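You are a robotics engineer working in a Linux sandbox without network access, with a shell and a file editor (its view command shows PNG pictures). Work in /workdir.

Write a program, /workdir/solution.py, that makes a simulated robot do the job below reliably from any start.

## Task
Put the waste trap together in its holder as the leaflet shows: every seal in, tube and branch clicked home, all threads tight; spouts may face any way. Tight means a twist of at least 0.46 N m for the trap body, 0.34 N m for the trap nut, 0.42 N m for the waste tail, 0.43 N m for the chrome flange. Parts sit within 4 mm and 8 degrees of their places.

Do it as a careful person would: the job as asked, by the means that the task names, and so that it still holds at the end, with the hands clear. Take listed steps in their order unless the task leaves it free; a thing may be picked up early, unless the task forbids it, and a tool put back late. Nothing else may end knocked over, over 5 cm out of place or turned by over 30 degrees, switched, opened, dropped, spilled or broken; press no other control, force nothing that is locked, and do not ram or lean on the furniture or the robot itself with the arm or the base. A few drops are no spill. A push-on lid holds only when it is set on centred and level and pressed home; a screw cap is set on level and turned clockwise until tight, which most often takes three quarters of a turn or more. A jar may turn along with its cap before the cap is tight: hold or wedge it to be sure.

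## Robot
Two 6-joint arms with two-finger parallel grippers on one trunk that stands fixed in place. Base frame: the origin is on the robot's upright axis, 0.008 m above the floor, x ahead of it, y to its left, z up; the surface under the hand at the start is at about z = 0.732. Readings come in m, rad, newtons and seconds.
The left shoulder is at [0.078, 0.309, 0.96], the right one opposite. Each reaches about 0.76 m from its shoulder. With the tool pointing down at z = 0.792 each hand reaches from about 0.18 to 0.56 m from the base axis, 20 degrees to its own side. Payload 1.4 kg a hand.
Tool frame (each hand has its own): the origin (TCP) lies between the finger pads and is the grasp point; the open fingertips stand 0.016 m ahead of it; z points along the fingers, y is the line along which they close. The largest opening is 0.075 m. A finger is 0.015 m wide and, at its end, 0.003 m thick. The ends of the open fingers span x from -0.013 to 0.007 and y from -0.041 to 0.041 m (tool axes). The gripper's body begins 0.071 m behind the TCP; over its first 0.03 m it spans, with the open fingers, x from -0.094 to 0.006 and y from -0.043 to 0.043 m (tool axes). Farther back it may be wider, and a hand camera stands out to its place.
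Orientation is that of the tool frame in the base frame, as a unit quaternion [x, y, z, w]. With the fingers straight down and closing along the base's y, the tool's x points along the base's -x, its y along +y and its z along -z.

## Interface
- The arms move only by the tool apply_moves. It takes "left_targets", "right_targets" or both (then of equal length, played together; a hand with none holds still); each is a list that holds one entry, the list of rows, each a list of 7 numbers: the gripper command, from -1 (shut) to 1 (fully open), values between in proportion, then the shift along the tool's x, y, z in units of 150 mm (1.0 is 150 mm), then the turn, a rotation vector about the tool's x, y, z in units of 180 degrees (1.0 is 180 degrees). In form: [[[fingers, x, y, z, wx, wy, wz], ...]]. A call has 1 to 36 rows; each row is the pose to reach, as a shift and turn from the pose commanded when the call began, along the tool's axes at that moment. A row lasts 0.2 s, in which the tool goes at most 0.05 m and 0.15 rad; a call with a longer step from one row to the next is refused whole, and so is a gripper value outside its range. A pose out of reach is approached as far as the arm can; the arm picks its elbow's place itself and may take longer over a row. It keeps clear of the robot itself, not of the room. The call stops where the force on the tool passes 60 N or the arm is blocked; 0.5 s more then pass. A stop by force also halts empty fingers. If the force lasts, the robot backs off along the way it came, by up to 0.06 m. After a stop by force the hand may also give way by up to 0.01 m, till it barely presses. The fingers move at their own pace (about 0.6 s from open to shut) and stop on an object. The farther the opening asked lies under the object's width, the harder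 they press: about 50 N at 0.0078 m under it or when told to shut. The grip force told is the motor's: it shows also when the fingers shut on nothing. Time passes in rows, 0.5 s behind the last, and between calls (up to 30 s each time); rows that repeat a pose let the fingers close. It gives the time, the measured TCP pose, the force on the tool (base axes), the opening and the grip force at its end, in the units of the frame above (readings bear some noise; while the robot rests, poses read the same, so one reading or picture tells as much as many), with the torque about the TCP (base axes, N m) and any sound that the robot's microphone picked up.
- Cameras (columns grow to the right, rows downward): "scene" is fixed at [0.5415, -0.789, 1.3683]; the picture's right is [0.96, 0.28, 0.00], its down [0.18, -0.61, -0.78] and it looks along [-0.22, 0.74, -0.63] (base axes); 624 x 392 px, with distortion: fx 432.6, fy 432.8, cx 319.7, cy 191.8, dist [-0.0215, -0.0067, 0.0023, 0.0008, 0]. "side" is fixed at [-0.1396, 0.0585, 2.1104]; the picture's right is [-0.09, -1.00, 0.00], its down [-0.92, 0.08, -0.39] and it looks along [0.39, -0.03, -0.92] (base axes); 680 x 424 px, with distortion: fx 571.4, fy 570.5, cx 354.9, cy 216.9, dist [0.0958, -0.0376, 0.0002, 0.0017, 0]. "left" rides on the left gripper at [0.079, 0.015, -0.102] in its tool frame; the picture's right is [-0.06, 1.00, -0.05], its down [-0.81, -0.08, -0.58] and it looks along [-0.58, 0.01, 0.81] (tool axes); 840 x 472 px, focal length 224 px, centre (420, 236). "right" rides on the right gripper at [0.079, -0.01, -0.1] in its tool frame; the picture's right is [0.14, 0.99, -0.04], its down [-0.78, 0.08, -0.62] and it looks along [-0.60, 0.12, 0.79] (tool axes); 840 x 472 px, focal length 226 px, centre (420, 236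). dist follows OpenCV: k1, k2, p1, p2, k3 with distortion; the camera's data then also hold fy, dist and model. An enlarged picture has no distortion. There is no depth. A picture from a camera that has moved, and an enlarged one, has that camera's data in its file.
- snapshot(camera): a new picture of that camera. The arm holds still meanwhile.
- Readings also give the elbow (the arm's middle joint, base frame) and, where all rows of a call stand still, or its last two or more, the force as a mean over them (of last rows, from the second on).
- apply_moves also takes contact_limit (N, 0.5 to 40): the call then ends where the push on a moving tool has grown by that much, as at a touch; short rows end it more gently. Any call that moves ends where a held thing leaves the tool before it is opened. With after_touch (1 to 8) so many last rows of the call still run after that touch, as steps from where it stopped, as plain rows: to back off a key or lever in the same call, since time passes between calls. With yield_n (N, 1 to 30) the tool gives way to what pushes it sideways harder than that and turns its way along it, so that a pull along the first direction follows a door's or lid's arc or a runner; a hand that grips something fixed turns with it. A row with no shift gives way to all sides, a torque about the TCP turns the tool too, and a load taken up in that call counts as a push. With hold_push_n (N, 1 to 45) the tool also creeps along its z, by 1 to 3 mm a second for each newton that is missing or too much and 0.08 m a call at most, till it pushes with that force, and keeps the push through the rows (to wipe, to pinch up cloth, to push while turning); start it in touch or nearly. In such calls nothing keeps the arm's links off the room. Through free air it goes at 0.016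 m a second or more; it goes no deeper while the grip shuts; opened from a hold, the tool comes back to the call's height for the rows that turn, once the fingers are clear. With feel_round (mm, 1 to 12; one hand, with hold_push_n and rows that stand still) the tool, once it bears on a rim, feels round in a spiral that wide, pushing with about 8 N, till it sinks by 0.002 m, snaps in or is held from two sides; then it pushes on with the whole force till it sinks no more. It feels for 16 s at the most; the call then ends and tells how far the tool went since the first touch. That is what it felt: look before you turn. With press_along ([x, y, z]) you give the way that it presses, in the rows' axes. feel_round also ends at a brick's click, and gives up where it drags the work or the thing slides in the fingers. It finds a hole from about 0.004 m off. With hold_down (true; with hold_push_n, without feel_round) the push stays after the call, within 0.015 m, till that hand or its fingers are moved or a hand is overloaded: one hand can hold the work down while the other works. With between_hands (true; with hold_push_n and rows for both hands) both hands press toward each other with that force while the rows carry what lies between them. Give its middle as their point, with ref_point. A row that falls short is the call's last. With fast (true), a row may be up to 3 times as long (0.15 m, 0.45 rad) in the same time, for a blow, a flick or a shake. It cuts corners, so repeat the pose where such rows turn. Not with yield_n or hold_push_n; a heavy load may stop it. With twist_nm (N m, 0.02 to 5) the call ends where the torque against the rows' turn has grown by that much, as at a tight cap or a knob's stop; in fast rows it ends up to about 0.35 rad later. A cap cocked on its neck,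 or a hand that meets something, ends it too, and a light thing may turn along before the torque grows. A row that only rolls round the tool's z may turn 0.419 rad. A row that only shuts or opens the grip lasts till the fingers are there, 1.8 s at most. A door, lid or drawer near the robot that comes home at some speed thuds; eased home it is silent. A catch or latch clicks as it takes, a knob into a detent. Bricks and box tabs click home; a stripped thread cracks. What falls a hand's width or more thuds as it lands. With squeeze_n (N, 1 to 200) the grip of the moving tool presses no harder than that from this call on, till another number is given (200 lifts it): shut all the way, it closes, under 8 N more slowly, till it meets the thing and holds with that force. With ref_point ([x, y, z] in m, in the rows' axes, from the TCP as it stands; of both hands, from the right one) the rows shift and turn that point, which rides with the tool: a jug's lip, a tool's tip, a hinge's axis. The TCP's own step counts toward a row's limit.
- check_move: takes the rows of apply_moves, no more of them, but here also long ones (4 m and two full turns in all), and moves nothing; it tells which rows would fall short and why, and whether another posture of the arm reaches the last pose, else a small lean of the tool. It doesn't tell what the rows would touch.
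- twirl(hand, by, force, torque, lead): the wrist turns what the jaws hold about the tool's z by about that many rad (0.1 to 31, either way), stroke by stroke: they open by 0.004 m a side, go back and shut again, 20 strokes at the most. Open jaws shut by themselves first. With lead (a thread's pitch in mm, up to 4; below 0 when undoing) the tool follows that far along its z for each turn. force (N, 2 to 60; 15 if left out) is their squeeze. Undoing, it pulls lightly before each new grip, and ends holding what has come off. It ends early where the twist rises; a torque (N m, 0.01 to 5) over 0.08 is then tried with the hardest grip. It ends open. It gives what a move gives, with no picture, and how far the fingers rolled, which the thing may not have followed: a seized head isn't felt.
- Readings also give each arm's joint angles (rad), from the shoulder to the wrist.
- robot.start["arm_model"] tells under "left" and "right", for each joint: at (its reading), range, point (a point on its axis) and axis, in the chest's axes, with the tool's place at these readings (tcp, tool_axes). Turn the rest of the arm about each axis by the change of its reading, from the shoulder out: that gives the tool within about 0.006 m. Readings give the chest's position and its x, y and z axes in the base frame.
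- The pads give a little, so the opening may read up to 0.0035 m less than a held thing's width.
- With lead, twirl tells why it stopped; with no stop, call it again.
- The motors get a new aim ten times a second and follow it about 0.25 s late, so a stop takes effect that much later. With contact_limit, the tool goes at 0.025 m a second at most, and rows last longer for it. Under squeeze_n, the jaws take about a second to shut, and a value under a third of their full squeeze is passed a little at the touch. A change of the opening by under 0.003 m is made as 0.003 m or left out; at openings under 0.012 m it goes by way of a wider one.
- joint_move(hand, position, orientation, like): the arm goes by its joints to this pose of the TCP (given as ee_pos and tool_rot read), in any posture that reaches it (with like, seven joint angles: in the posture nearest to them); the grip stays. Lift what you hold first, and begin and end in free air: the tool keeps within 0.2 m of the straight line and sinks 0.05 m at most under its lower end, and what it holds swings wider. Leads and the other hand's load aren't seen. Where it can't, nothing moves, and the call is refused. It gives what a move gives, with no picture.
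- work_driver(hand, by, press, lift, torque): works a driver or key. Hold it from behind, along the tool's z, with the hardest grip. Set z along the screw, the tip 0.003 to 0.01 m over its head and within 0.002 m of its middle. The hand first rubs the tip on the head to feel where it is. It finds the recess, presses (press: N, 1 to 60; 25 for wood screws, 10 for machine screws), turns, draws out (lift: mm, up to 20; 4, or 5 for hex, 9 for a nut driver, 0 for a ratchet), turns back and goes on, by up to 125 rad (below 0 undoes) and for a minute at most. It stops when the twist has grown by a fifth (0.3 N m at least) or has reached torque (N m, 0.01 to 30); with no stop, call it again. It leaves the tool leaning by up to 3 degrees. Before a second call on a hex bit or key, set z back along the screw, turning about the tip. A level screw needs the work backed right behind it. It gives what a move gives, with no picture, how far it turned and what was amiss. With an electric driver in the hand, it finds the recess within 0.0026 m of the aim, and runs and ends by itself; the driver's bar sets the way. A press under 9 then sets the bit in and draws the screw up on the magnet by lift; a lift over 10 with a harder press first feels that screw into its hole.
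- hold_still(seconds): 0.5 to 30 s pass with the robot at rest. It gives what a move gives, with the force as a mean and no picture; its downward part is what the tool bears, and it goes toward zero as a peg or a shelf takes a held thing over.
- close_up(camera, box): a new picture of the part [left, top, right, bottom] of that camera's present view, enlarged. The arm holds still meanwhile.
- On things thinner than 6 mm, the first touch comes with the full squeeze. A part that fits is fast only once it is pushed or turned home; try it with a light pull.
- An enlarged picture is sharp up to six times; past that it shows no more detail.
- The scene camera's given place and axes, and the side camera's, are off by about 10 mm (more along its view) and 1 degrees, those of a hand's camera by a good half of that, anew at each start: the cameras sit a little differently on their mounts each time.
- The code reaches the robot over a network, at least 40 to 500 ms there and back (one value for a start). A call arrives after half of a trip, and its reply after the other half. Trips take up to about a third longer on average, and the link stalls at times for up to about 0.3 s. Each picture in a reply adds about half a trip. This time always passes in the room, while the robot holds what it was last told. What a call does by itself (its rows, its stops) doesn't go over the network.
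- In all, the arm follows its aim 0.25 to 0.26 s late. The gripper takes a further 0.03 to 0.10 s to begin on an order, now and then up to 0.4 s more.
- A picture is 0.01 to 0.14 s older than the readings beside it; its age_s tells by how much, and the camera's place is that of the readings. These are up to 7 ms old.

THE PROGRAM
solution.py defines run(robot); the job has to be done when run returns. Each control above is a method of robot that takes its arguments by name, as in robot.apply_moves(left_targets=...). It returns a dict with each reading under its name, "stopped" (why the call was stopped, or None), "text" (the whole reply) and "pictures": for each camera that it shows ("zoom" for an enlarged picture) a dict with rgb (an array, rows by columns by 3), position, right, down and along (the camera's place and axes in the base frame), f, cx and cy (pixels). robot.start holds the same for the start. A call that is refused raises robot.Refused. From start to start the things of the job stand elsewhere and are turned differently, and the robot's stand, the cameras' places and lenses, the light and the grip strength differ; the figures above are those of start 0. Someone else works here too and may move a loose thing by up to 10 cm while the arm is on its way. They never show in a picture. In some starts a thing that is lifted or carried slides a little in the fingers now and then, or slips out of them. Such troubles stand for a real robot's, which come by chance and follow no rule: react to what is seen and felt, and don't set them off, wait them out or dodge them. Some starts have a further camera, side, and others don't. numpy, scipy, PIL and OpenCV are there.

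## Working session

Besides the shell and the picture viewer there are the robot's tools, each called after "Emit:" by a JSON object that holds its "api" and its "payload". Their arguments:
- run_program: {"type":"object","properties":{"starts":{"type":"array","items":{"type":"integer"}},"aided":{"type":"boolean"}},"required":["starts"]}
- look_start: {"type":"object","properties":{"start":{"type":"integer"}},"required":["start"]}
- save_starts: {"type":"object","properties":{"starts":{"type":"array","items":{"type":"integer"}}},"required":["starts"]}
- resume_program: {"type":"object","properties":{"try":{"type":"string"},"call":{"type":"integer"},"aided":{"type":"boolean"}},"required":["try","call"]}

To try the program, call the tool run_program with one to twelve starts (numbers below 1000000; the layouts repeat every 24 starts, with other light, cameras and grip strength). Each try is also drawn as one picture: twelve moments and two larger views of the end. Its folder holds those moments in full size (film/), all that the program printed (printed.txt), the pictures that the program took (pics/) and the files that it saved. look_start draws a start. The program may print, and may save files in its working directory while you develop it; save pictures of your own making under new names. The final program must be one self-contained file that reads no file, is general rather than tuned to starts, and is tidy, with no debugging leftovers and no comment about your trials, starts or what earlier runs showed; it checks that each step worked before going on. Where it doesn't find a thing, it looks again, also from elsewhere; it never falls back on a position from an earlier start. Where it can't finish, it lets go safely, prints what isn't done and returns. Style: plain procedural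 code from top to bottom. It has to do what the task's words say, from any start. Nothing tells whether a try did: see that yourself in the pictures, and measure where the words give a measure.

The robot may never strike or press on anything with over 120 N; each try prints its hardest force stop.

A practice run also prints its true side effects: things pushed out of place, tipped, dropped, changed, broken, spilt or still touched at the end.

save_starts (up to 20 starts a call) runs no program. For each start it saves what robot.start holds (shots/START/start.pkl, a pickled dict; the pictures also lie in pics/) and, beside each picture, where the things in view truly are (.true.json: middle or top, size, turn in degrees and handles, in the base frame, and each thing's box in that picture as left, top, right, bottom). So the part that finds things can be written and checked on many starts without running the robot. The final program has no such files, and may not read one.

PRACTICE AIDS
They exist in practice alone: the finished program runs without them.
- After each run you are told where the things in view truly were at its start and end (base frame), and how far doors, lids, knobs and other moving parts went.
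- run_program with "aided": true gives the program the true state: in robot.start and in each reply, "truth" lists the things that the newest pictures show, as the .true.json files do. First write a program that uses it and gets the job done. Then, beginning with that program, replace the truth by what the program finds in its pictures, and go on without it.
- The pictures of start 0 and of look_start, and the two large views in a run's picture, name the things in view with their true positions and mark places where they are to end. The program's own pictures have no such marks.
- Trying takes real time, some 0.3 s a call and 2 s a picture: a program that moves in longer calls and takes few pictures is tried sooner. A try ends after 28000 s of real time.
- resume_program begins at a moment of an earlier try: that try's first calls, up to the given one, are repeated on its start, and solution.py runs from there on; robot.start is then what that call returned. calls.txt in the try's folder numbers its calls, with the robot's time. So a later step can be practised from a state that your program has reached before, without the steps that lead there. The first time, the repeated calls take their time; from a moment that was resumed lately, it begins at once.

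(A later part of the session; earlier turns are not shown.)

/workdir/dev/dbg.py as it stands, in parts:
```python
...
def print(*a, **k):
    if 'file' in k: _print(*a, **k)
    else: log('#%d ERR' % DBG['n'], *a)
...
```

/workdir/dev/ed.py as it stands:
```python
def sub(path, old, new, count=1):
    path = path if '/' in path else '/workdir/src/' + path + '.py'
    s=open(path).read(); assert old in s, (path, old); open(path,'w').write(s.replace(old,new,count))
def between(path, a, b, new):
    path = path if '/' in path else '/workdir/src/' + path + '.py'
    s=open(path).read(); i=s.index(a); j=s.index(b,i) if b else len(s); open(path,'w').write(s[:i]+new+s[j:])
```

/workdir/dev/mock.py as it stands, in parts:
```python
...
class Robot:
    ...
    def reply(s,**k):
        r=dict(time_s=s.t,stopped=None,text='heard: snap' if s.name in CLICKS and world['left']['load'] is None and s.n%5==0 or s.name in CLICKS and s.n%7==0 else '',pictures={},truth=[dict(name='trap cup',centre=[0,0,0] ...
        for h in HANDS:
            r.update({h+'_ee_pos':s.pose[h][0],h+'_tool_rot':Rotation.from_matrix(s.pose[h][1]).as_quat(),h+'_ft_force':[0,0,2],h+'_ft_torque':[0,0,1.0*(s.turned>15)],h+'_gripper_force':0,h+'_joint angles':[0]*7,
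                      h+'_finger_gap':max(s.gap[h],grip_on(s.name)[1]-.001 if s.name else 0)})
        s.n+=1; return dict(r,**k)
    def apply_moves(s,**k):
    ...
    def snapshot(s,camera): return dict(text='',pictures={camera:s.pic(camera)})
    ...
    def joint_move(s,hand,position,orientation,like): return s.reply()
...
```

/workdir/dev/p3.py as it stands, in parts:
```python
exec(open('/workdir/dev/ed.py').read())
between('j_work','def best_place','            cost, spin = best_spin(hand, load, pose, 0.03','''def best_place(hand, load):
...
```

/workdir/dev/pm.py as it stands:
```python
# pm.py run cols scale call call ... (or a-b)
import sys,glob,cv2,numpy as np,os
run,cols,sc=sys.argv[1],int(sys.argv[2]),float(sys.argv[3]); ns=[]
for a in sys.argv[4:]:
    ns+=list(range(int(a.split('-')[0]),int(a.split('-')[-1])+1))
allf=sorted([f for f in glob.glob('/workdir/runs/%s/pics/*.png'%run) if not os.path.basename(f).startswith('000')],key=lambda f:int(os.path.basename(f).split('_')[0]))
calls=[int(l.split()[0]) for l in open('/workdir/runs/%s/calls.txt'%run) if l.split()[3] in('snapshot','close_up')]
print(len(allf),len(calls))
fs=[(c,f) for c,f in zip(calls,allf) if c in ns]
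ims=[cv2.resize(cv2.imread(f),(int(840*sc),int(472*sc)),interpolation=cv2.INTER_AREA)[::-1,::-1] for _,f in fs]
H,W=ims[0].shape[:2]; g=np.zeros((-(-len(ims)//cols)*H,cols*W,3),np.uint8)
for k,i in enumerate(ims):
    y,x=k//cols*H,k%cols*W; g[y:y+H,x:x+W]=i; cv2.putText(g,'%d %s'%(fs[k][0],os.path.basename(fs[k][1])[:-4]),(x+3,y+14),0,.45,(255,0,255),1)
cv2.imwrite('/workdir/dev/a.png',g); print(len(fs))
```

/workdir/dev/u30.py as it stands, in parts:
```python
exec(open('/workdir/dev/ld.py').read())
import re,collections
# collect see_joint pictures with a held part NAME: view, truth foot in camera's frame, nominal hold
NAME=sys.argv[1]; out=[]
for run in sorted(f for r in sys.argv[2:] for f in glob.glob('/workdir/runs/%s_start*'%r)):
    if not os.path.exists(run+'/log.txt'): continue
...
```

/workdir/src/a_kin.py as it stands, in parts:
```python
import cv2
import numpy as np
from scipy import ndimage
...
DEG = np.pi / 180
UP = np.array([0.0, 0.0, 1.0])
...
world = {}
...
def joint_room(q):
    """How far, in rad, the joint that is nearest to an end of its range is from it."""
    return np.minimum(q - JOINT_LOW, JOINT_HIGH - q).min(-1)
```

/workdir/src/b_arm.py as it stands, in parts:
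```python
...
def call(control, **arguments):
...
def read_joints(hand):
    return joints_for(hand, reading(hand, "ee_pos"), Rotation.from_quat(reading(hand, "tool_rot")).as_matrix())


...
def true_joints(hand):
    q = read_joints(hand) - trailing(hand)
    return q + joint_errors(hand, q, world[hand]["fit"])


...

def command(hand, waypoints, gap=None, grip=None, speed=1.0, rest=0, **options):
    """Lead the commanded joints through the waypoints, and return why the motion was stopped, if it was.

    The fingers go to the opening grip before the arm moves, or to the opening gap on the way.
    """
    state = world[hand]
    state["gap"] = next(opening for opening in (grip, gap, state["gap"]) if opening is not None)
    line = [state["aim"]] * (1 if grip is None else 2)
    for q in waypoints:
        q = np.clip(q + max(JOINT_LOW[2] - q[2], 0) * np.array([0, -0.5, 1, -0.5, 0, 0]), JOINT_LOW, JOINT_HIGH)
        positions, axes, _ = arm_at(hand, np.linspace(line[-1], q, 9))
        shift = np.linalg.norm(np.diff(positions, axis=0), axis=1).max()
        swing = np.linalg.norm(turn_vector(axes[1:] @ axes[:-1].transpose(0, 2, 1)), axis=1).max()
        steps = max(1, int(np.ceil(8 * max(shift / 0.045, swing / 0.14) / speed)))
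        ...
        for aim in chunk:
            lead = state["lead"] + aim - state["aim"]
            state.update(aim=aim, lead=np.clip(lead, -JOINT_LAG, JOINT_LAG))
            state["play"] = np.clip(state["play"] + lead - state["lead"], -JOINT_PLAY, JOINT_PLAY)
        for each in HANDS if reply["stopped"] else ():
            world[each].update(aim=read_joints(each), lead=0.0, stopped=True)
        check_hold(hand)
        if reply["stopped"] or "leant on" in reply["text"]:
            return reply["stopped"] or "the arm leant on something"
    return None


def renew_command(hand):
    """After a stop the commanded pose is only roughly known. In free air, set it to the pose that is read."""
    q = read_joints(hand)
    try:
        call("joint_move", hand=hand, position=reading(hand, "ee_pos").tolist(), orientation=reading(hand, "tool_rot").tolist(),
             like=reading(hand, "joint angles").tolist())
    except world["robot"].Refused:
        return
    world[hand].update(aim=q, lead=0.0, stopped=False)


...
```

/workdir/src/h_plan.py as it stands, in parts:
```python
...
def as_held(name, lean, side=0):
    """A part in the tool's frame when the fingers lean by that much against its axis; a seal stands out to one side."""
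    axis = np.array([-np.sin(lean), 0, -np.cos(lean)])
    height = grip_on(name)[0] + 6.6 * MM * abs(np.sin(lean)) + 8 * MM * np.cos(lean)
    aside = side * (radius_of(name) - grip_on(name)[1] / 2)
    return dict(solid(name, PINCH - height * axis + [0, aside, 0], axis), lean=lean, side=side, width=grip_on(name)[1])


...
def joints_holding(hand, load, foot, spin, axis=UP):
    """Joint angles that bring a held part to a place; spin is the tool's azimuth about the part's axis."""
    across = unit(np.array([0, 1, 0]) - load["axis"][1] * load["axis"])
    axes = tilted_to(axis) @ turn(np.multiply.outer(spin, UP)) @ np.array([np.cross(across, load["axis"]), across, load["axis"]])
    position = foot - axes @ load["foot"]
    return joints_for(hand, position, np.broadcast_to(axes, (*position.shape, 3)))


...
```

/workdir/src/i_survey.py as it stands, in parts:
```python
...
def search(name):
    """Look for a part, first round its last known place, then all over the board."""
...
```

View /workdir/dev/a.png

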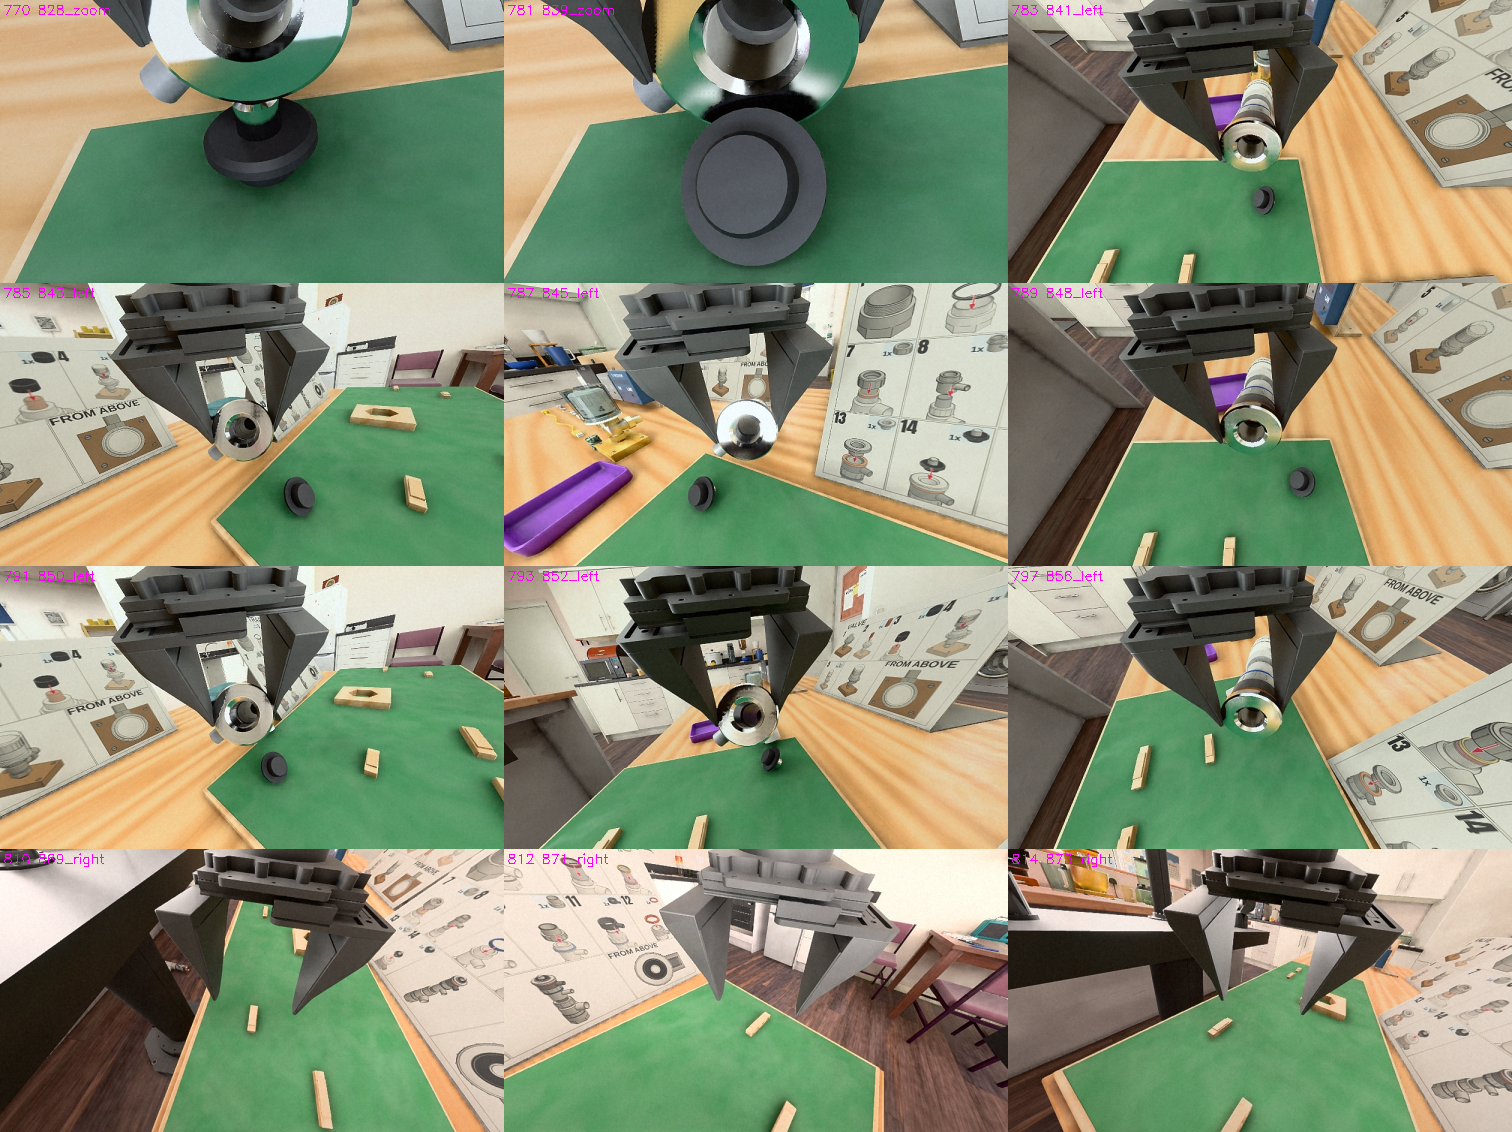

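```bash
cd /workdir && ls runs/047_start207/film; cat runs/047_start207/pics/790_zoom.json; echo; awk '$1>=725 && $1<=770' runs/047_start207/calls.txt | awk '{printf "%s:%.1f:%s ", $1,$2,substr($4,1,2)}'; echo; ls runs/047_start207/pics | grep png | sort -n | awk -F_ '$1>760 && $1<845' | tr '\n' ' '; cat runs/047_start207/pics/000_left.json
```

```text
00_0s.png
01_54s.png
02_137s.png
03_235s.png
04_362s.png
05_565s.png
06_859s.png
07_1120s.png
08_1380s.png
09_1618s.png
10_1999s.png
11_2361s.png
{"position": [0.3956, 0.094, 1.0287], "right": [0.6278, 0.7702, 0.1123], "down": [0.1369, -0.2513, 0.9582], "along": [0.7662, -0.5862, -0.2633], "f": 499.3, "cx": 392.8, "cy": 404.6, "age_s": 0.03}
725:1541.7:cl 726:1543.9:ap 727:1545.2:ap 728:1545.5:cl 729:1547.3:ap 730:1549.0:ap 731:1551.9:ap 732:1553.2:ap 733:1553.5:cl 734:1555.1:ap 735:1556.4:ap 736:1559.5:ap 737:1564.0:ap 738:1565.3:ap 739:1570.4:ap 740:1574.9:ap 741:1579.8:ap 742:1584.3:ap 743:1585.6:ap 744:1590.3:ap 745:1594.8:ap 746:1596.1:ap 747:1600.8:ap 748:1605.4:ap 749:1606.7:ap 750:1611.4:ap 751:1616.3:ap 752:1617.6:ap 753:1624.1:ap 754:1628.7:ap 755:1629.9:ap 756:1636.5:ap 757:1641.0:ap 758:1642.3:ap 759:1648.5:ap 760:1651.8:ap 761:1653.6:ap 762:1654.9:ap 763:1656.2:ap 764:1657.5:ap 765:1658.8:ap 766:1660.1:ap 767:1662.4:ap 768:1663.6:jo 769:1667.9:ap 770:1668.3:cl 
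762_zoom.png 764_zoom.png 768_zoom.png 770_zoom.png 772_zoom.png 774_zoom.png 780_zoom.png 782_zoom.png 785_zoom.png 790_zoom.png 828_zoom.png 839_zoom.png 841_left.png 843_left.png {"position": [0.233, 0.1254, 1.0965], "right": [0.2066, 0.9783, 0.0123], "down": [0.7816, -0.1726, 0.5994], "along": [0.5886, -0.1143, -0.8004], "f": 229.5, "cx": 420.0, "cy": 236.0, "age_s": 0.038}
```

```bash
cd /workdir && cat > /tmp/t.py <<'EOF'
exec(open('/workdir/dev/ld.py').read())
for lean in (35,40):
  load=as_held('chrome flange',lean*DEG)
  for spin in (-70,-50,-30,-10,10):
    foot=np.array([.504,.026,.943])
    q=[joints_holding('left',load,foot+h*UP,spin*DEG) for h in (0,.043)]
    print(lean,spin,q[0],q[1],joint_room(q[1]))
EOF
python3 /tmp/t.py; python3 dev/pm.py 047_start207 2 0.9 728 733 770 783
```

```text
35 -70 [-0.469  0.703  0.945  1.021 -0.403  0.655] [-0.469  0.792  0.611  1.266 -0.403  0.655] 0.16086154782964374
35 -50 [-0.509  0.602  1.126  0.834 -0.205  0.302] [-0.509  0.645  0.883  1.034 -0.205  0.302] 0.43298665324395874
35 -30 [-0.557  0.575  1.174  0.782  0.019 -0.027] [-0.557  0.61   0.945  0.976  0.019 -0.027] 0.49494606851778206
35 -10 [-0.604  0.613  1.106  0.855  0.241 -0.359] [-0.604  0.66   0.856  1.058  0.241 -0.359] 0.4064541273483043
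35 10 [-0.642  0.73   0.896  1.069  0.431 -0.717] [-0.642  0.844  0.512  1.338  0.431 -0.717] 0.06236891855376864
40 -70 [-0.448  0.619  1.118  0.864 -0.466  0.643] [-0.448  0.66   0.877  1.064 -0.466  0.643] 0.42699395546119906
40 -50 [-0.498  0.516  1.299  0.663 -0.238  0.293] [-0.498  0.533  1.102  0.844 -0.238  0.293] 0.6517568562277627
40 -30 [-0.558  0.488  1.348  0.608  0.022 -0.026] [-0.558  0.5    1.159  0.785  0.022 -0.026] 0.7087622150342794
40 -10 [-0.617  0.528  1.279  0.686  0.279 -0.348] [-0.617  0.547  1.078  0.868  0.279 -0.348] 0.6278277670390864
40 10 [-0.665  0.646  1.07   0.915  0.499 -0.707] [-0.665  0.696  0.813  1.122  0.499 -0.707] 0.36276878131820395
252 252
4
```

View /workdir/dev/a.png

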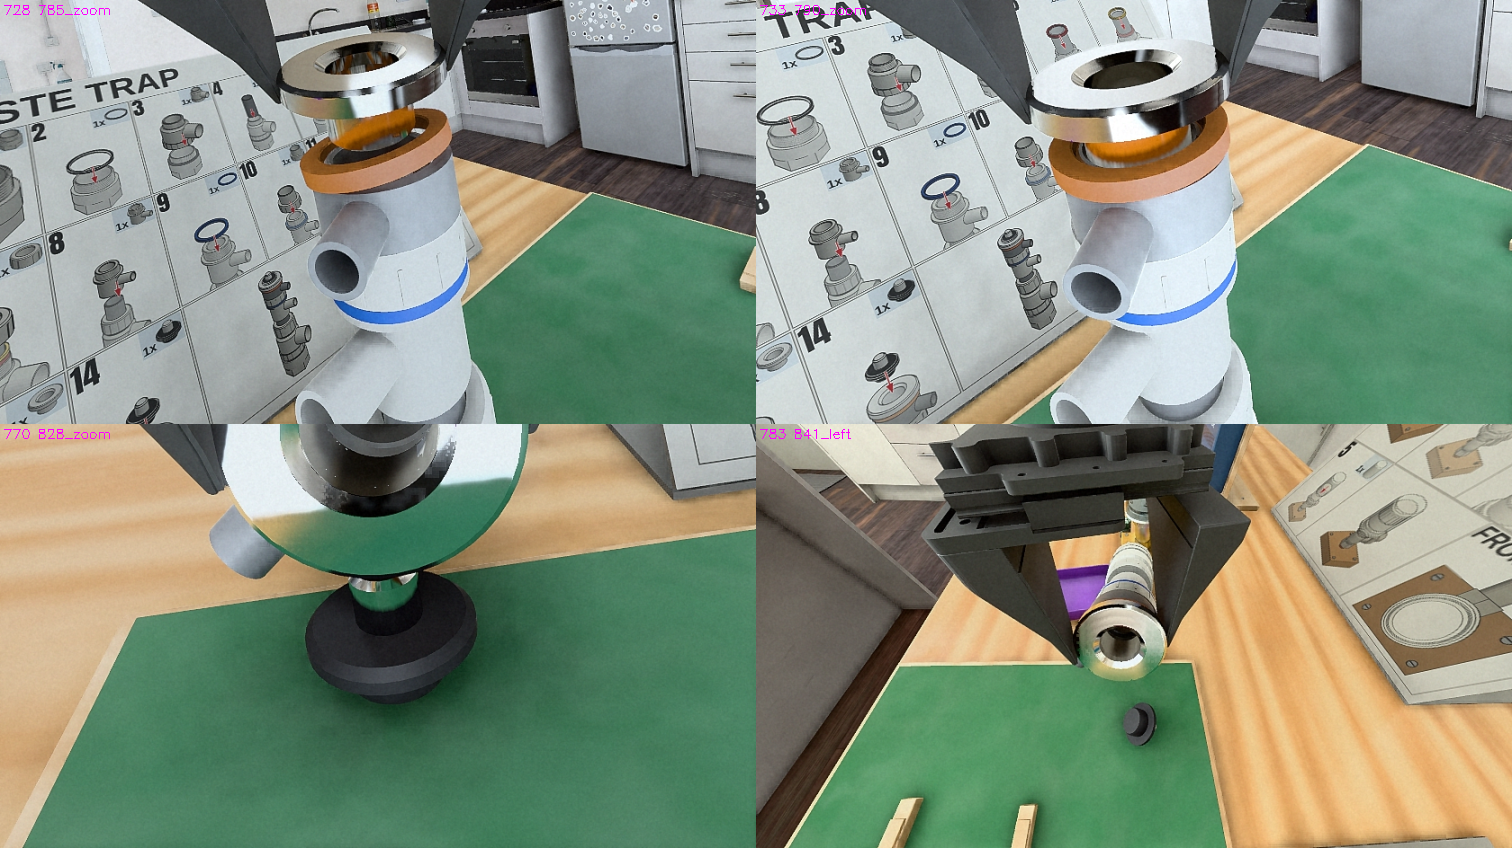

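View /workdir/runs/047_start207/film/09_1618s.png

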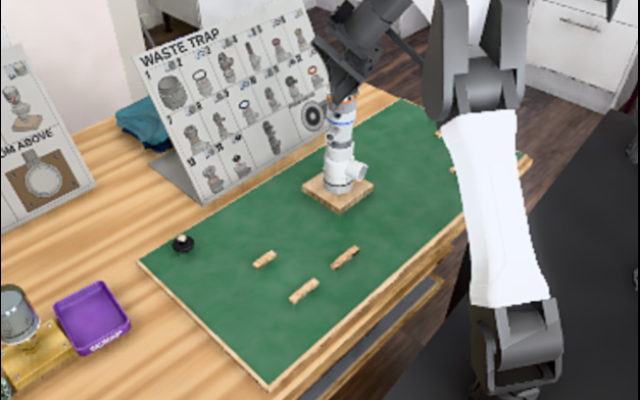

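```bash
cd /workdir && cat > solution.py <<'EOF'
def show(tag, r):
    print(tag, [l[:150] for l in r["text"].splitlines() if not l.startswith(("right", "chest"))])
    print([(t["name"], t["centre"], t["tilt"]) for t in r.get("truth", []) if t["name"] in ("trap cup", "chrome flange")])

def run(robot):
    r = robot.start
    show("start", r)
    show("scene", robot.snapshot(camera="scene"))
    robot.snapshot(camera="left")
    r = robot.joint_move(hand="left", position=list(r["left_ee_pos"]), orientation=list(r["left_tool_rot"]), like=list(r["left_joint angles"]))
    show("jo", r)
    show("left", robot.snapshot(camera="left"))
EOF
```

```text
(no output)
```

Emit:
{"api": "resume_program", "payload": {"try": "047_start207", "call": 767, "aided": true}}

```text
start 207: the program ran to its end; ended at 1665 s after 4 calls; force stops 0; side effects: none; picture: runs/048_start207/film.png
truly, at the start (base frame, m): black cup seal middle [0.382, 0.162, 0.753], turned 64.0 degrees; red pipe seal middle [0.357, -0.193, 0.753], turned -76.0 degrees; yellow slip ring middle [0.483, 0.253, 0.753], turned -115.0 degrees; blue washer middle [0.448, -0.291, 0.753], turned -100.0 degrees; overflow collar middle [0.564, -0.247, 0.753], turned 73.0 degrees; orange sink seal middle [0.394, 0.259, 0.754], turned -101.0 degrees; basin stopper middle [0.613, 0.323, 0.757], turned -100.0 degrees; trap body middle [0.46, -0.151, 0.775], turned 29.0 degrees; dip tube middle [0.634, 0.256, 0.759], turned 176.0 degrees; trap nut middle [0.409, -0.08, 0.755], turned 114.0 degrees; hose branch middle [0.36, 0.386, 0.771], turned 147.0 degrees; waste tail middle [0.54, 0.338, 0.764], turned -21.0 degrees; chrome flange middle [0.323, -0.019, 0.757], turned -91.0 degrees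; green work board middle [0.462, 0.029, 0.745], turned -94.0 degrees; trap cup middle [0.504, 0.026, 0.769], turned -94.0 degrees
truly, at the end (base frame, m): black cup seal middle [0.504, 0.026, 0.781], turned 96.0 degrees; red pipe seal middle [0.505, 0.026, 0.851], turned -78.0 degrees; yellow slip ring middle [0.505, 0.027, 0.855], turned -178.0 degrees; blue washer middle [0.504, 0.027, 0.917], turned 2.0 degrees; overflow collar middle [0.501, 0.037, 0.947], turned 111.0 degrees; orange sink seal middle [0.504, 0.027, 0.96], turned -66.0 degrees; basin stopper middle [0.614, 0.323, 0.757], turned -100.0 degrees; trap body middle [0.493, 0.026, 0.815], turned -177.0 degrees; dip tube middle [0.504, 0.026, 0.856], turned 172.0 degrees; trap nut middle [0.504, 0.026, 0.849], turned -42.0 degrees; hose branch middle [0.501, 0.038, 0.903], turned 105.0 degrees; waste tail middle [0.504, 0.026, 0.94], turned 110.0 degrees; chrome flange middle [0.504, 0.026, 0.957], turned 96.0 degrees; trap cup middle [0.504, 0.026, 0.769], turned -96.0 degrees; green work board middle [0.462, 0.029, 0.745], turned -94.0 degrees; leaflet middle [0.762, 0.009, 0.865], turned -93.0 degrees
start ['time_s: 1662.4', 'left_ee_pos: [0.4971, 0.0206, 0.9853]', 'left_tool_rot: [0.143, 0.93, -0.064, 0.333]', 'left_ft_force: [0.0, -0.4, 0.4]', 'left_ft_torque: [-0.04, 0.0, 0.03]', 'left_finger_gap: 0.0749', 'left_gripper_force: 0.2', 'left_joint angles: [0.6, 0.513, 0.0, 1.262, 0.691, 1.733, 0.237]', 'left_elbow: [0.184, 0.215, 1.1901]', "left hand out of reach, approached as far as the arm can: row 1 (row 1: the arm can't take that pose from this posture; short by 0.0 m and 0.052 rad)", "left joints allow a turn about the tool's z of: [2.269, -1.745]"]
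[('chrome flange', [0.504, 0.026, 0.957], 0), ('trap cup', [0.504, 0.026, 0.769], 0)]
scene ['taken']
[('chrome flange', [0.504, 0.026, 0.957], 0), ('trap cup', [0.504, 0.026, 0.769], 0)]
jo ['time_s: 1664.6', 'left_ee_pos: [0.4971, 0.0206, 0.9853]', 'left_tool_rot: [0.143, 0.93, -0.064, 0.333]', 'left_ft_force: [0.2, -0.2, -0.4]', 'left_ft_torque: [0.01, -0.02, 0.04]', 'left_finger_gap: 0.0749', 'left_gripper_force: 0.1', 'left_joint angles: [0.6, 0.513, 0.0, 1.262, 0.691, 1.733, 0.237]', 'left_elbow: [0.184, 0.215, 1.1901]']
[('chrome flange', [0.504, 0.026, 0.957], 0), ('trap cup', [0.504, 0.026, 0.769], 0)]
left ['taken']
[('chrome flange', [0.504, 0.026, 0.957], 0), ('trap cup', [0.504, 0.026, 0.769], 0)]
```

```bash
cd /workdir && cp dev/solution_047.py solution.py; ls runs | tail -2
```

```text
047_start211
048_start207
```

```bash
cd /workdir && cat > solution.py <<'EOF'
import numpy as np
from scipy.spatial.transform import Rotation

def show(tag, r):
    print(tag, r["time_s"], r["left_ee_pos"], r["left_tool_rot"], r["left_finger_gap"], r["stopped"], [l[:260] for l in r["text"].splitlines() if not l.startswith(("right", "chest", "left_", "time", "left joints"))])

def rows(r, shifts, grip=1):
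    R = Rotation.from_quat(r["left_tool_rot"]).as_matrix()
    return [[[grip, *(np.array(s) @ R / 0.15), 0, 0, 0] for s in shifts]]

def run(robot):
    r = robot.start
    print([k for k in r if not k.startswith(("left_", "right_"))])
    show("start", r)
    r = robot.apply_moves(left_targets=rows(r, [[0, 0, 0]] * 2)); show("zero", r)
    r = robot.apply_moves(left_targets=rows(r, [[0, 0, .02], [0, 0, .04], [0, 0, .06]])); show("up", r)
    r = robot.apply_moves(left_targets=rows(r, [[0, 0, z] for z in (.04, .08, .12, .16, .12, .08, .04, 0)])); show("beyond and back", r)
    r = robot.apply_moves(left_targets=rows(r, [[0, 0, 0]] * 2)); show("zero", r)
EOF
grep -l "out of reach, appr" runs/*/log.txt runs/*/printed.txt 2>/dev/null | head
```

```text
runs/048_start207/printed.txt
```

Emit:
{"api": "resume_program", "payload": {"try": "047_start207", "call": 767}}

```text
start 207: the program ran to its end; ended at 1668 s after 4 calls; force stops 0; side effects: none; picture: runs/049_start207/film.png
truly, at the start (base frame, m): black cup seal middle [0.382, 0.162, 0.753], turned 64.0 degrees; red pipe seal middle [0.357, -0.193, 0.753], turned -76.0 degrees; yellow slip ring middle [0.483, 0.253, 0.753], turned -115.0 degrees; blue washer middle [0.448, -0.291, 0.753], turned -100.0 degrees; overflow collar middle [0.564, -0.247, 0.753], turned 73.0 degrees; orange sink seal middle [0.394, 0.259, 0.754], turned -101.0 degrees; basin stopper middle [0.613, 0.323, 0.757], turned -100.0 degrees; trap body middle [0.46, -0.151, 0.775], turned 29.0 degrees; dip tube middle [0.634, 0.256, 0.759], turned 176.0 degrees; trap nut middle [0.409, -0.08, 0.755], turned 114.0 degrees; hose branch middle [0.36, 0.386, 0.771], turned 147.0 degrees; waste tail middle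 [0.54, 0.338, 0.764], turned -21.0 degrees; chrome flange middle [0.323, -0.019, 0.757], turned -91.0 degrees; green work board middle [0.462, 0.029, 0.745], turned -94.0 degrees; trap cup middle [0.504, 0.026, 0.769], turned -94.0 degrees
truly, at the end (base frame, m): black cup seal middle [0.504, 0.026, 0.781], turned 96.0 degrees; blue washer middle [0.504, 0.027, 0.917], turned 2.0 degrees; overflow collar middle [0.501, 0.037, 0.947], turned 111.0 degrees; orange sink seal middle [0.504, 0.027, 0.96], turned -66.0 degrees; basin stopper middle [0.614, 0.323, 0.757], turned -100.0 degrees; trap body middle [0.493, 0.026, 0.815], turned -177.0 degrees; dip tube middle [0.504, 0.026, 0.856], turned 172.0 degrees; trap nut middle [0.504, 0.026, 0.849], turned -42.0 degrees; hose branch middle [0.501, 0.038, 0.903], turned 105.0 degrees; waste tail middle [0.504, 0.026, 0.94], turned 110.0 degrees; chrome flange middle [0.504, 0.026, 0.957], turned 96.0 degrees; trap cup middle [0.504, 0.026, 0.769], turned -96.0 degrees; green work board middle [0.462, 0.029, 0.745], turned -94.0 degrees; leaflet middle [0.762, 0.009, 0.865], turned -93.0 degrees
['stopped', 'text', 'time_s', 'left hand out of reach, approached as far as the arm can', "left joints allow a turn about the tool's z of", 'chest position', 'chest axes', 'pictures', 'arm_model']
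start 1662.4 [0.4971, 0.0206, 0.9853] [0.143, 0.93, -0.064, 0.333] 0.0749 None ["left hand out of reach, approached as far as the arm can: row 1 (row 1: the arm can't take that pose from this posture; short by 0.0 m and 0.052 rad)"]
zero 1663.7 [0.4971, 0.0206, 0.9853] [0.143, 0.93, -0.064, 0.333] 0.0749 None []
up 1665.2 [0.4926, 0.0235, 1.0335] [0.143, 0.929, -0.066, 0.336] 0.0749 None []
beyond and back 1666.6 [0.4939, 0.0264, 1.0986] [0.144, 0.93, -0.062, 0.333] 0.0749 None ["left hand out of reach, approached as far as the arm can: row 2 (row 2: the arm can't take that pose from this posture; short by 0.013 m and 0.0 rad)"]
zero 1667.9 [0.4938, 0.0265, 1.0994] [0.143, 0.93, -0.062, 0.334] 0.0749 None []
```

```bash
cd /workdir && cp dev/solution_047.py solution.py
```

```text
(no output)
```

```bash
cd /workdir && cat > solution.py <<'EOF'
import numpy as np
from scipy.spatial.transform import Rotation

def run(robot):
    r0 = robot.start
    R0 = Rotation.from_quat(r0["left_tool_rot"])
    def show(tag, r):
        print(tag, r["time_s"], np.round(1e3 * np.subtract(r["left_ee_pos"], r0["left_ee_pos"])), np.round((Rotation.from_quat(r["left_tool_rot"]) * R0.inv()).as_rotvec(), 3), round(r["left_finger_gap"] * 1e3), r["left_ft_torque"][2], r["stopped"] or "", [l[55:260] for l in r["text"].splitlines() if not l.startswith(("right", "chest", "left_", "time", "left joints"))] or "")
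    def mv(tag, *rows):
        R = R0.as_matrix()
        show(tag, robot.apply_moves(left_targets=[[[g, *(np.array([0, 0, dz]) @ R / .15), *(np.array(w) @ R / np.pi)] for g, dz, w in rows]]))
    O = [0, 0, 0]
    for w in ([0, 0, -.04], [0, 0, -.07]):
        mv("shut", (-1, 0, O))
        mv("lead %s" % w, (-1, 0, w), (-1, 0, w))
        mv("open", (1, 0, O), (1, 0, O), (1, 0, O))
        mv("zero", (1, 0, O))
        mv("back", (1, 0, -np.array(w)), (1, 0, -np.array(w)))
    mv("shut", (-1, 0, O))
    mv("push", (-1, -.02, O), (-1, -.02, O))
    mv("open", (1, 0, O), (1, .02, O), (1, .02, O))
    mv("zero", (1, 0, O))
EOF
```

```text
(no output)
```

Emit:
{"api": "resume_program", "payload": {"try": "047_start207", "call": 767}}

```text
start 207: the program ran to its end; ended at 1683 s after 14 calls; force stops 0; side effects: none; picture: runs/050_start207/film.png
truly, at the start (base frame, m): black cup seal middle [0.382, 0.162, 0.753], turned 64.0 degrees; red pipe seal middle [0.357, -0.193, 0.753], turned -76.0 degrees; yellow slip ring middle [0.483, 0.253, 0.753], turned -115.0 degrees; blue washer middle [0.448, -0.291, 0.753], turned -100.0 degrees; overflow collar middle [0.564, -0.247, 0.753], turned 73.0 degrees; orange sink seal middle [0.394, 0.259, 0.754], turned -101.0 degrees; basin stopper middle [0.613, 0.323, 0.757], turned -100.0 degrees; trap body middle [0.46, -0.151, 0.775], turned 29.0 degrees; dip tube middle [0.634, 0.256, 0.759], turned 176.0 degrees; trap nut middle [0.409, -0.08, 0.755], turned 114.0 degrees; hose branch middle [0.36, 0.386, 0.771], turned 147.0 degrees; waste tail middle [0.54, 0.338, 0.764], turned -21.0 degrees; chrome flange middle [0.323, -0.019, 0.757], turned -91.0 degrees; green work board middle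 [0.462, 0.029, 0.745], turned -94.0 degrees; trap cup middle [0.504, 0.026, 0.769], turned -94.0 degrees
truly, at the end (base frame, m): black cup seal middle [0.505, 0.026, 0.781], turned 97.0 degrees; blue washer middle [0.504, 0.027, 0.917], turned 4.0 degrees; overflow collar middle [0.501, 0.037, 0.947], turned 112.0 degrees; orange sink seal middle [0.504, 0.027, 0.96], turned -65.0 degrees; basin stopper middle [0.614, 0.323, 0.757], turned -100.0 degrees; trap body middle [0.493, 0.026, 0.815], turned -175.0 degrees; dip tube middle [0.504, 0.026, 0.856], turned 173.0 degrees; trap nut middle [0.504, 0.026, 0.849], turned -40.0 degrees; hose branch middle [0.501, 0.038, 0.903], turned 106.0 degrees; waste tail middle [0.504, 0.026, 0.94], turned 112.0 degrees; chrome flange middle [0.504, 0.026, 0.957], turned 98.0 degrees; trap cup middle [0.504, 0.026, 0.769], turned -95.0 degrees; green work board middle [0.462, 0.029, 0.745], turned -94.0 degrees; leaflet middle [0.762, 0.009, 0.865], turned -93.0 degrees
shut 1664.2 [-0. -0.  0.] [-0.    -0.003 -0.   ] 57 0.04  
lead [0, 0, -0.04] 1665.5 [ 0.  2. -1.] [-0.018 -0.028 -0.011] 57 0.16  
open 1667.2 [-3.  2. -8.] [-0.011 -0.015 -0.029] 75 0.04  
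zero 1668.2 [-3.  2. -8.] [-0.011 -0.015 -0.029] 75 0.02  
back 1669.5 [ -6.   3. -10.] [-0.008 -0.004 -0.009] 75 -0.02  
shut 1671.3 [-6.  3. -9.] [-0.007 -0.003 -0.006] 57 -0.03  
lead [0, 0, -0.07] 1672.6 [-5.  5. -9.] [-0.01   0.    -0.019] 57 0.43  
open 1674.5 [-5.  4. -9.] [ 0.002 -0.003 -0.055] 75 0.02  
zero 1675.5 [-5.  4. -9.] [ 0.002 -0.003 -0.055] 75 0.01  
back 1676.8 [-5.  4. -9.] [-0.007 -0.005 -0.002] 75 -0.01  
shut 1678.6 [-5.  4. -9.] [-0.008 -0.005 -0.004] 57 0.03  
push 1679.9 [ 3. -1. -9.] [-0.03  -0.05   0.001] 57 0.18  
open 1681.6 [ -5.   5. -11.] [ 0.    -0.009  0.001] 75 0.0  
zero 1682.7 [ -5.   5. -11.] [ 0.    -0.009  0.001] 75 0.04
```

```bash
cd /workdir && cp dev/solution_047.py solution.py
```

```text
(no output)
```

```bash
cd /workdir && python3 - <<'EOF'
exec(open('/workdir/dev/ed.py').read())
sub('a_kin','import cv2\n','import re\n\nimport cv2\n')
sub('b_arm','speed=1.0, rest=0, **options):\n    """Lead','speed=1.0, rest=0, retries=2, **options):\n    """Lead')
sub('b_arm','''    The fingers go to the opening grip before the arm moves, or to the opening gap on the way.
''','''    The fingers go to the opening grip before the arm moves, or to the opening gap on the way.
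    A row that falls short ends its call; the rest of the way is then tried anew.
''')
sub('b_arm','''            return reply["stopped"] or "the arm leant on something"
''','''            return reply["stopped"] or "the arm leant on something"
        short = re.search(r"out of reach.*?row (\\d+)", reply["text"])
        if short:
            renew_command(hand)
            left = line[first + int(short[1]):len(line) - rest]
            return command(hand, left, rest=rest, retries=retries - 1, **options) if retries or not left else "out of reach"
''')
sub('b_arm','''    q = read_joints(hand)
    try:
        call("joint_move"''','''    world[hand].update(aim=read_joints(hand), lead=0.0, stopped=False)
    try:
        call("joint_move"''')
sub('b_arm','''    except world["robot"].Refused:
        return
    world[hand].update(aim=q, lead=0.0, stopped=False)
''','''    except world["robot"].Refused:
        world[hand]["stopped"] = True
''')
EOF
awk '$4=="close_up"||$4=="snapshot"{printf "%s:%d ", $1,$2}' runs/047_start201/calls.txt | cut -c300-1500
```

```text
20 156:345 218:506 219:507 221:513 222:513 224:523 229:530 231:535 239:554 244:562 246:565 248:568 252:575 262:604 267:611 269:616 272:620 277:626 279:628 281:631 286:638 289:641 291:644 294:648 296:650 298:652 302:657 304:660 307:664 310:667 313:671 316:675 318:677 320:679 323:684 339:707 342:717 348:739 350:747 353:757 357:763 359:767 362:771 365:775 374:787 381:796 386:803 395:814 398:819 408:831 411:836 424:855 428:862 437:881 440:890 445:897 447:901 451:907 460:918 466:926 471:933 481:946 485:952 488:955 492:960 501:972 508:982 513:988 527:1008 531:1015 541:1036 544:1046 549:1053 551:1057 555:1062 565:1075 569:1080 577:1091 584:1100 594:1113 597:1117 610:1136 614:1143 624:1164 627:1174 633:1183 635:1186 638:1191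 647:1202 651:1208 661:1221 664:1225 666:1227 675:1239 679:1244 683:1249 697:1270 701:1277 711:1298 714:1308 720:1316 722:1320 725:1324 729:1329 738:1340 741:1345 744:1348 752:1359 756:1364 765:1376 771:1384 784:1403 788:1410 
```

```bash
cd /workdir && python3 - <<'EOF'
exec(open('/workdir/dev/ed.py').read())
sub('b_arm','''            return command(hand, left, rest=rest, retries=retries - 1, **options) if retries or not left else "out of reach"
''','''            if not left:
                break
            return command(hand, left, rest=rest, retries=retries - 1, **options) if retries else "out of reach"
''')
EOF
python3 dev/pm.py 047_start201 4 0.45 277-437
```

```text
159 159
37
```

View /workdir/dev/a.png

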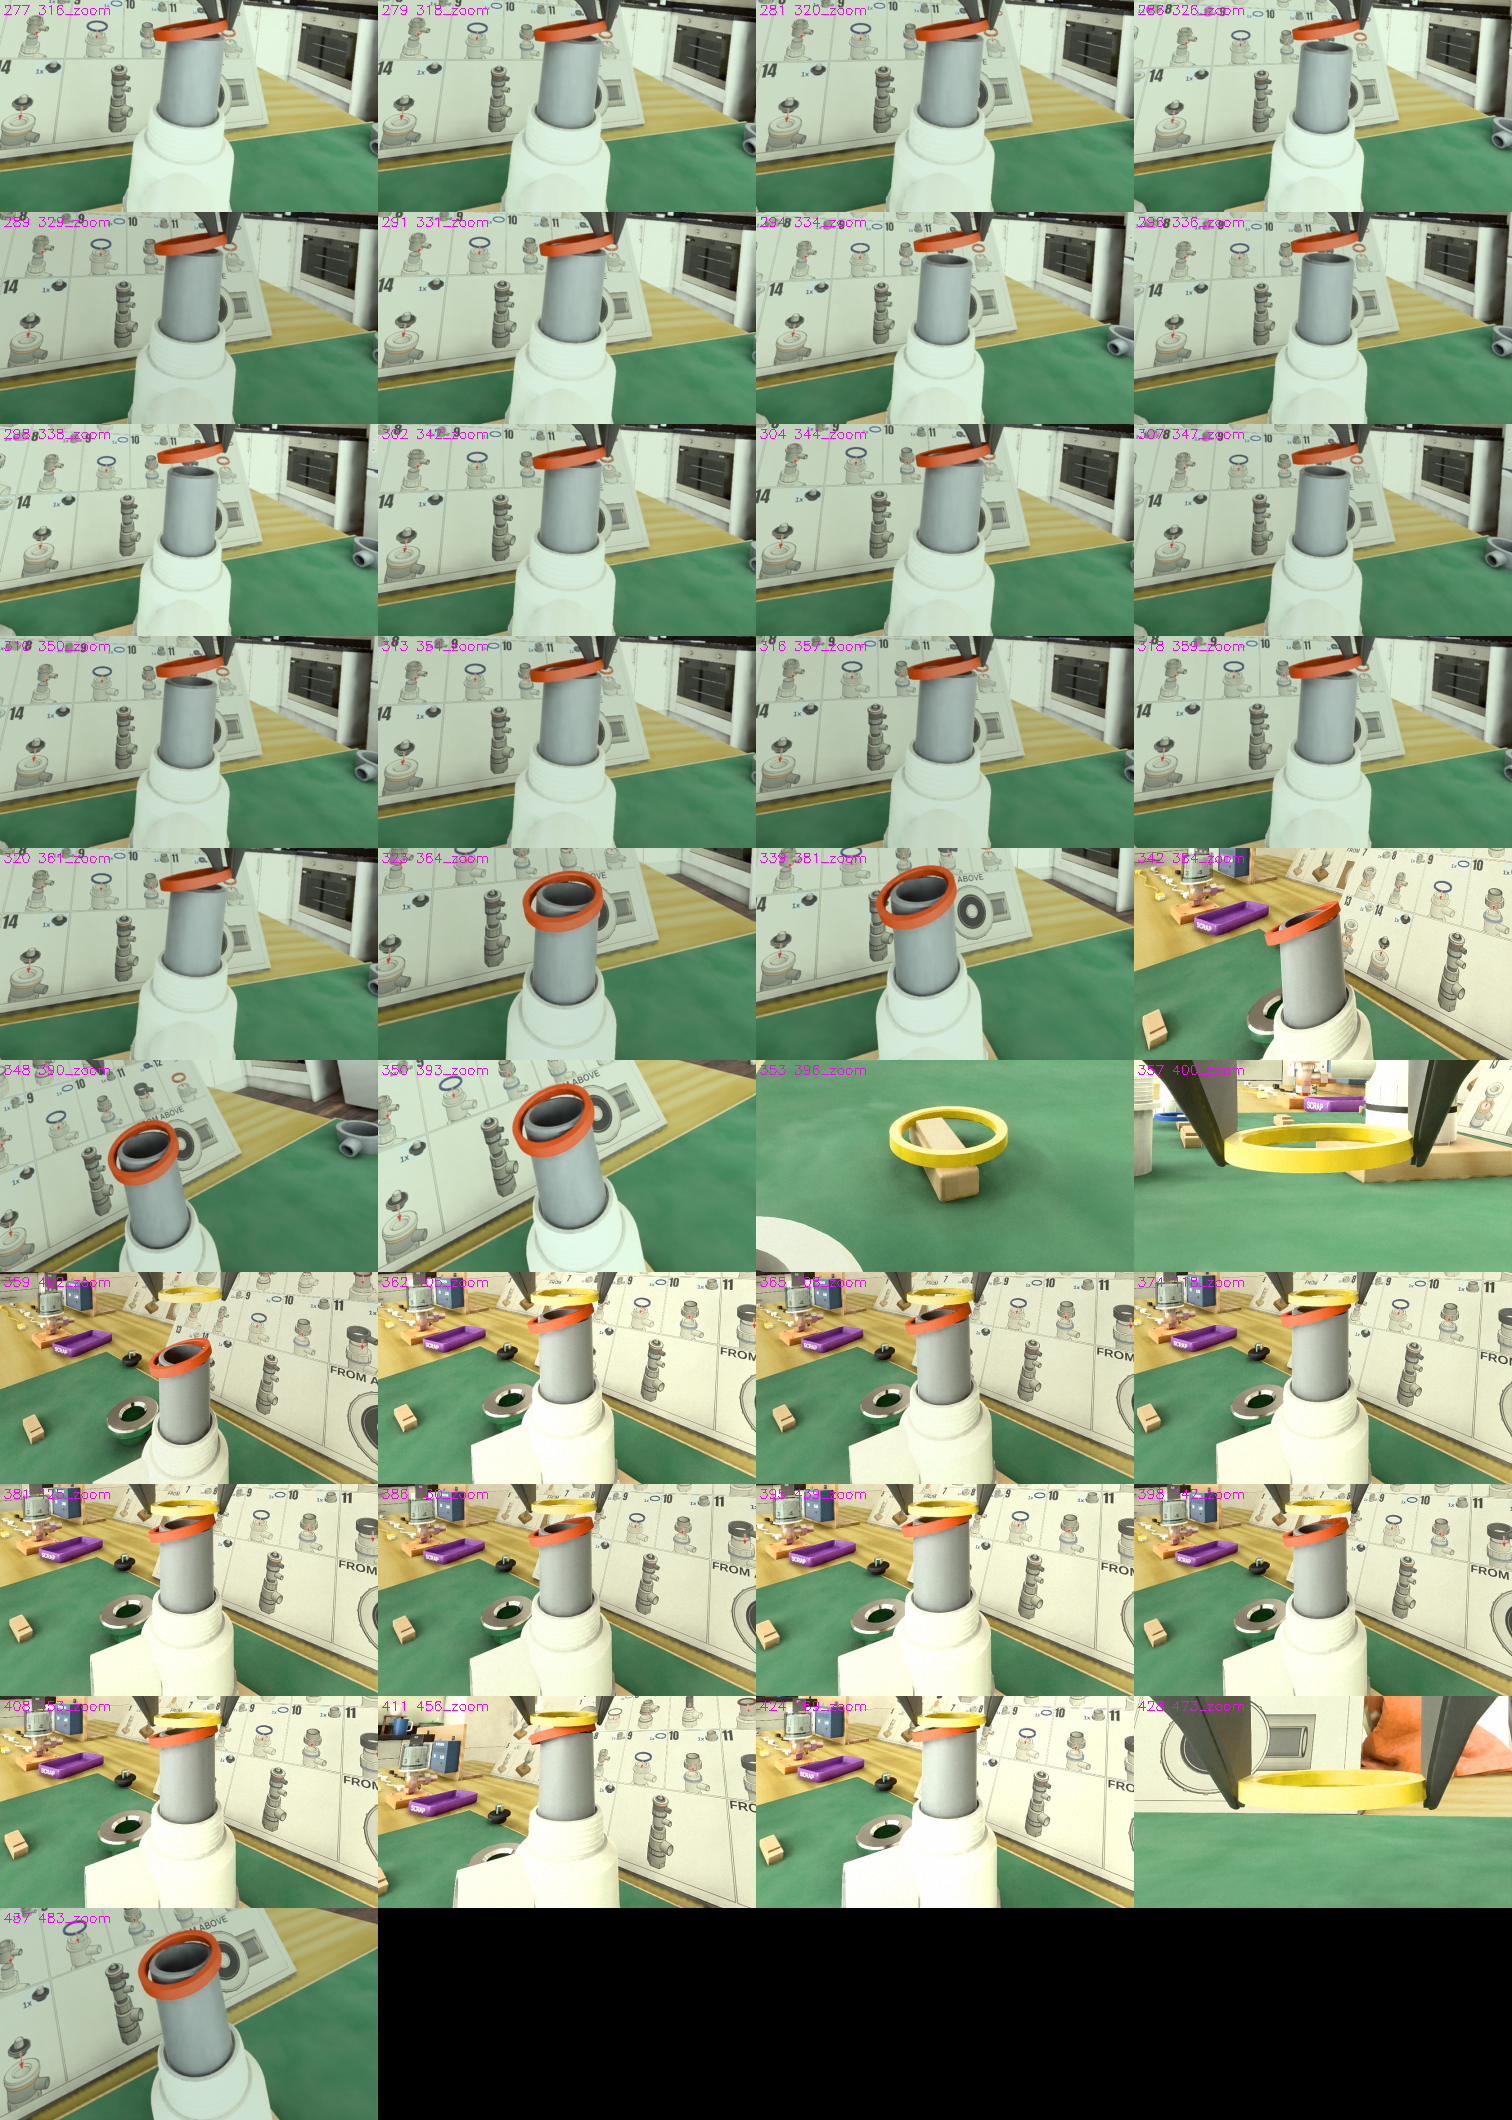

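Emit:
{"api": "save_starts", "payload": {"starts": [201]}}

```text
shots/201: start.pkl, pics/000_scene.true.json, pics/000_right.true.json, pics/000_left.true.json, pics/000_side.true.json
```

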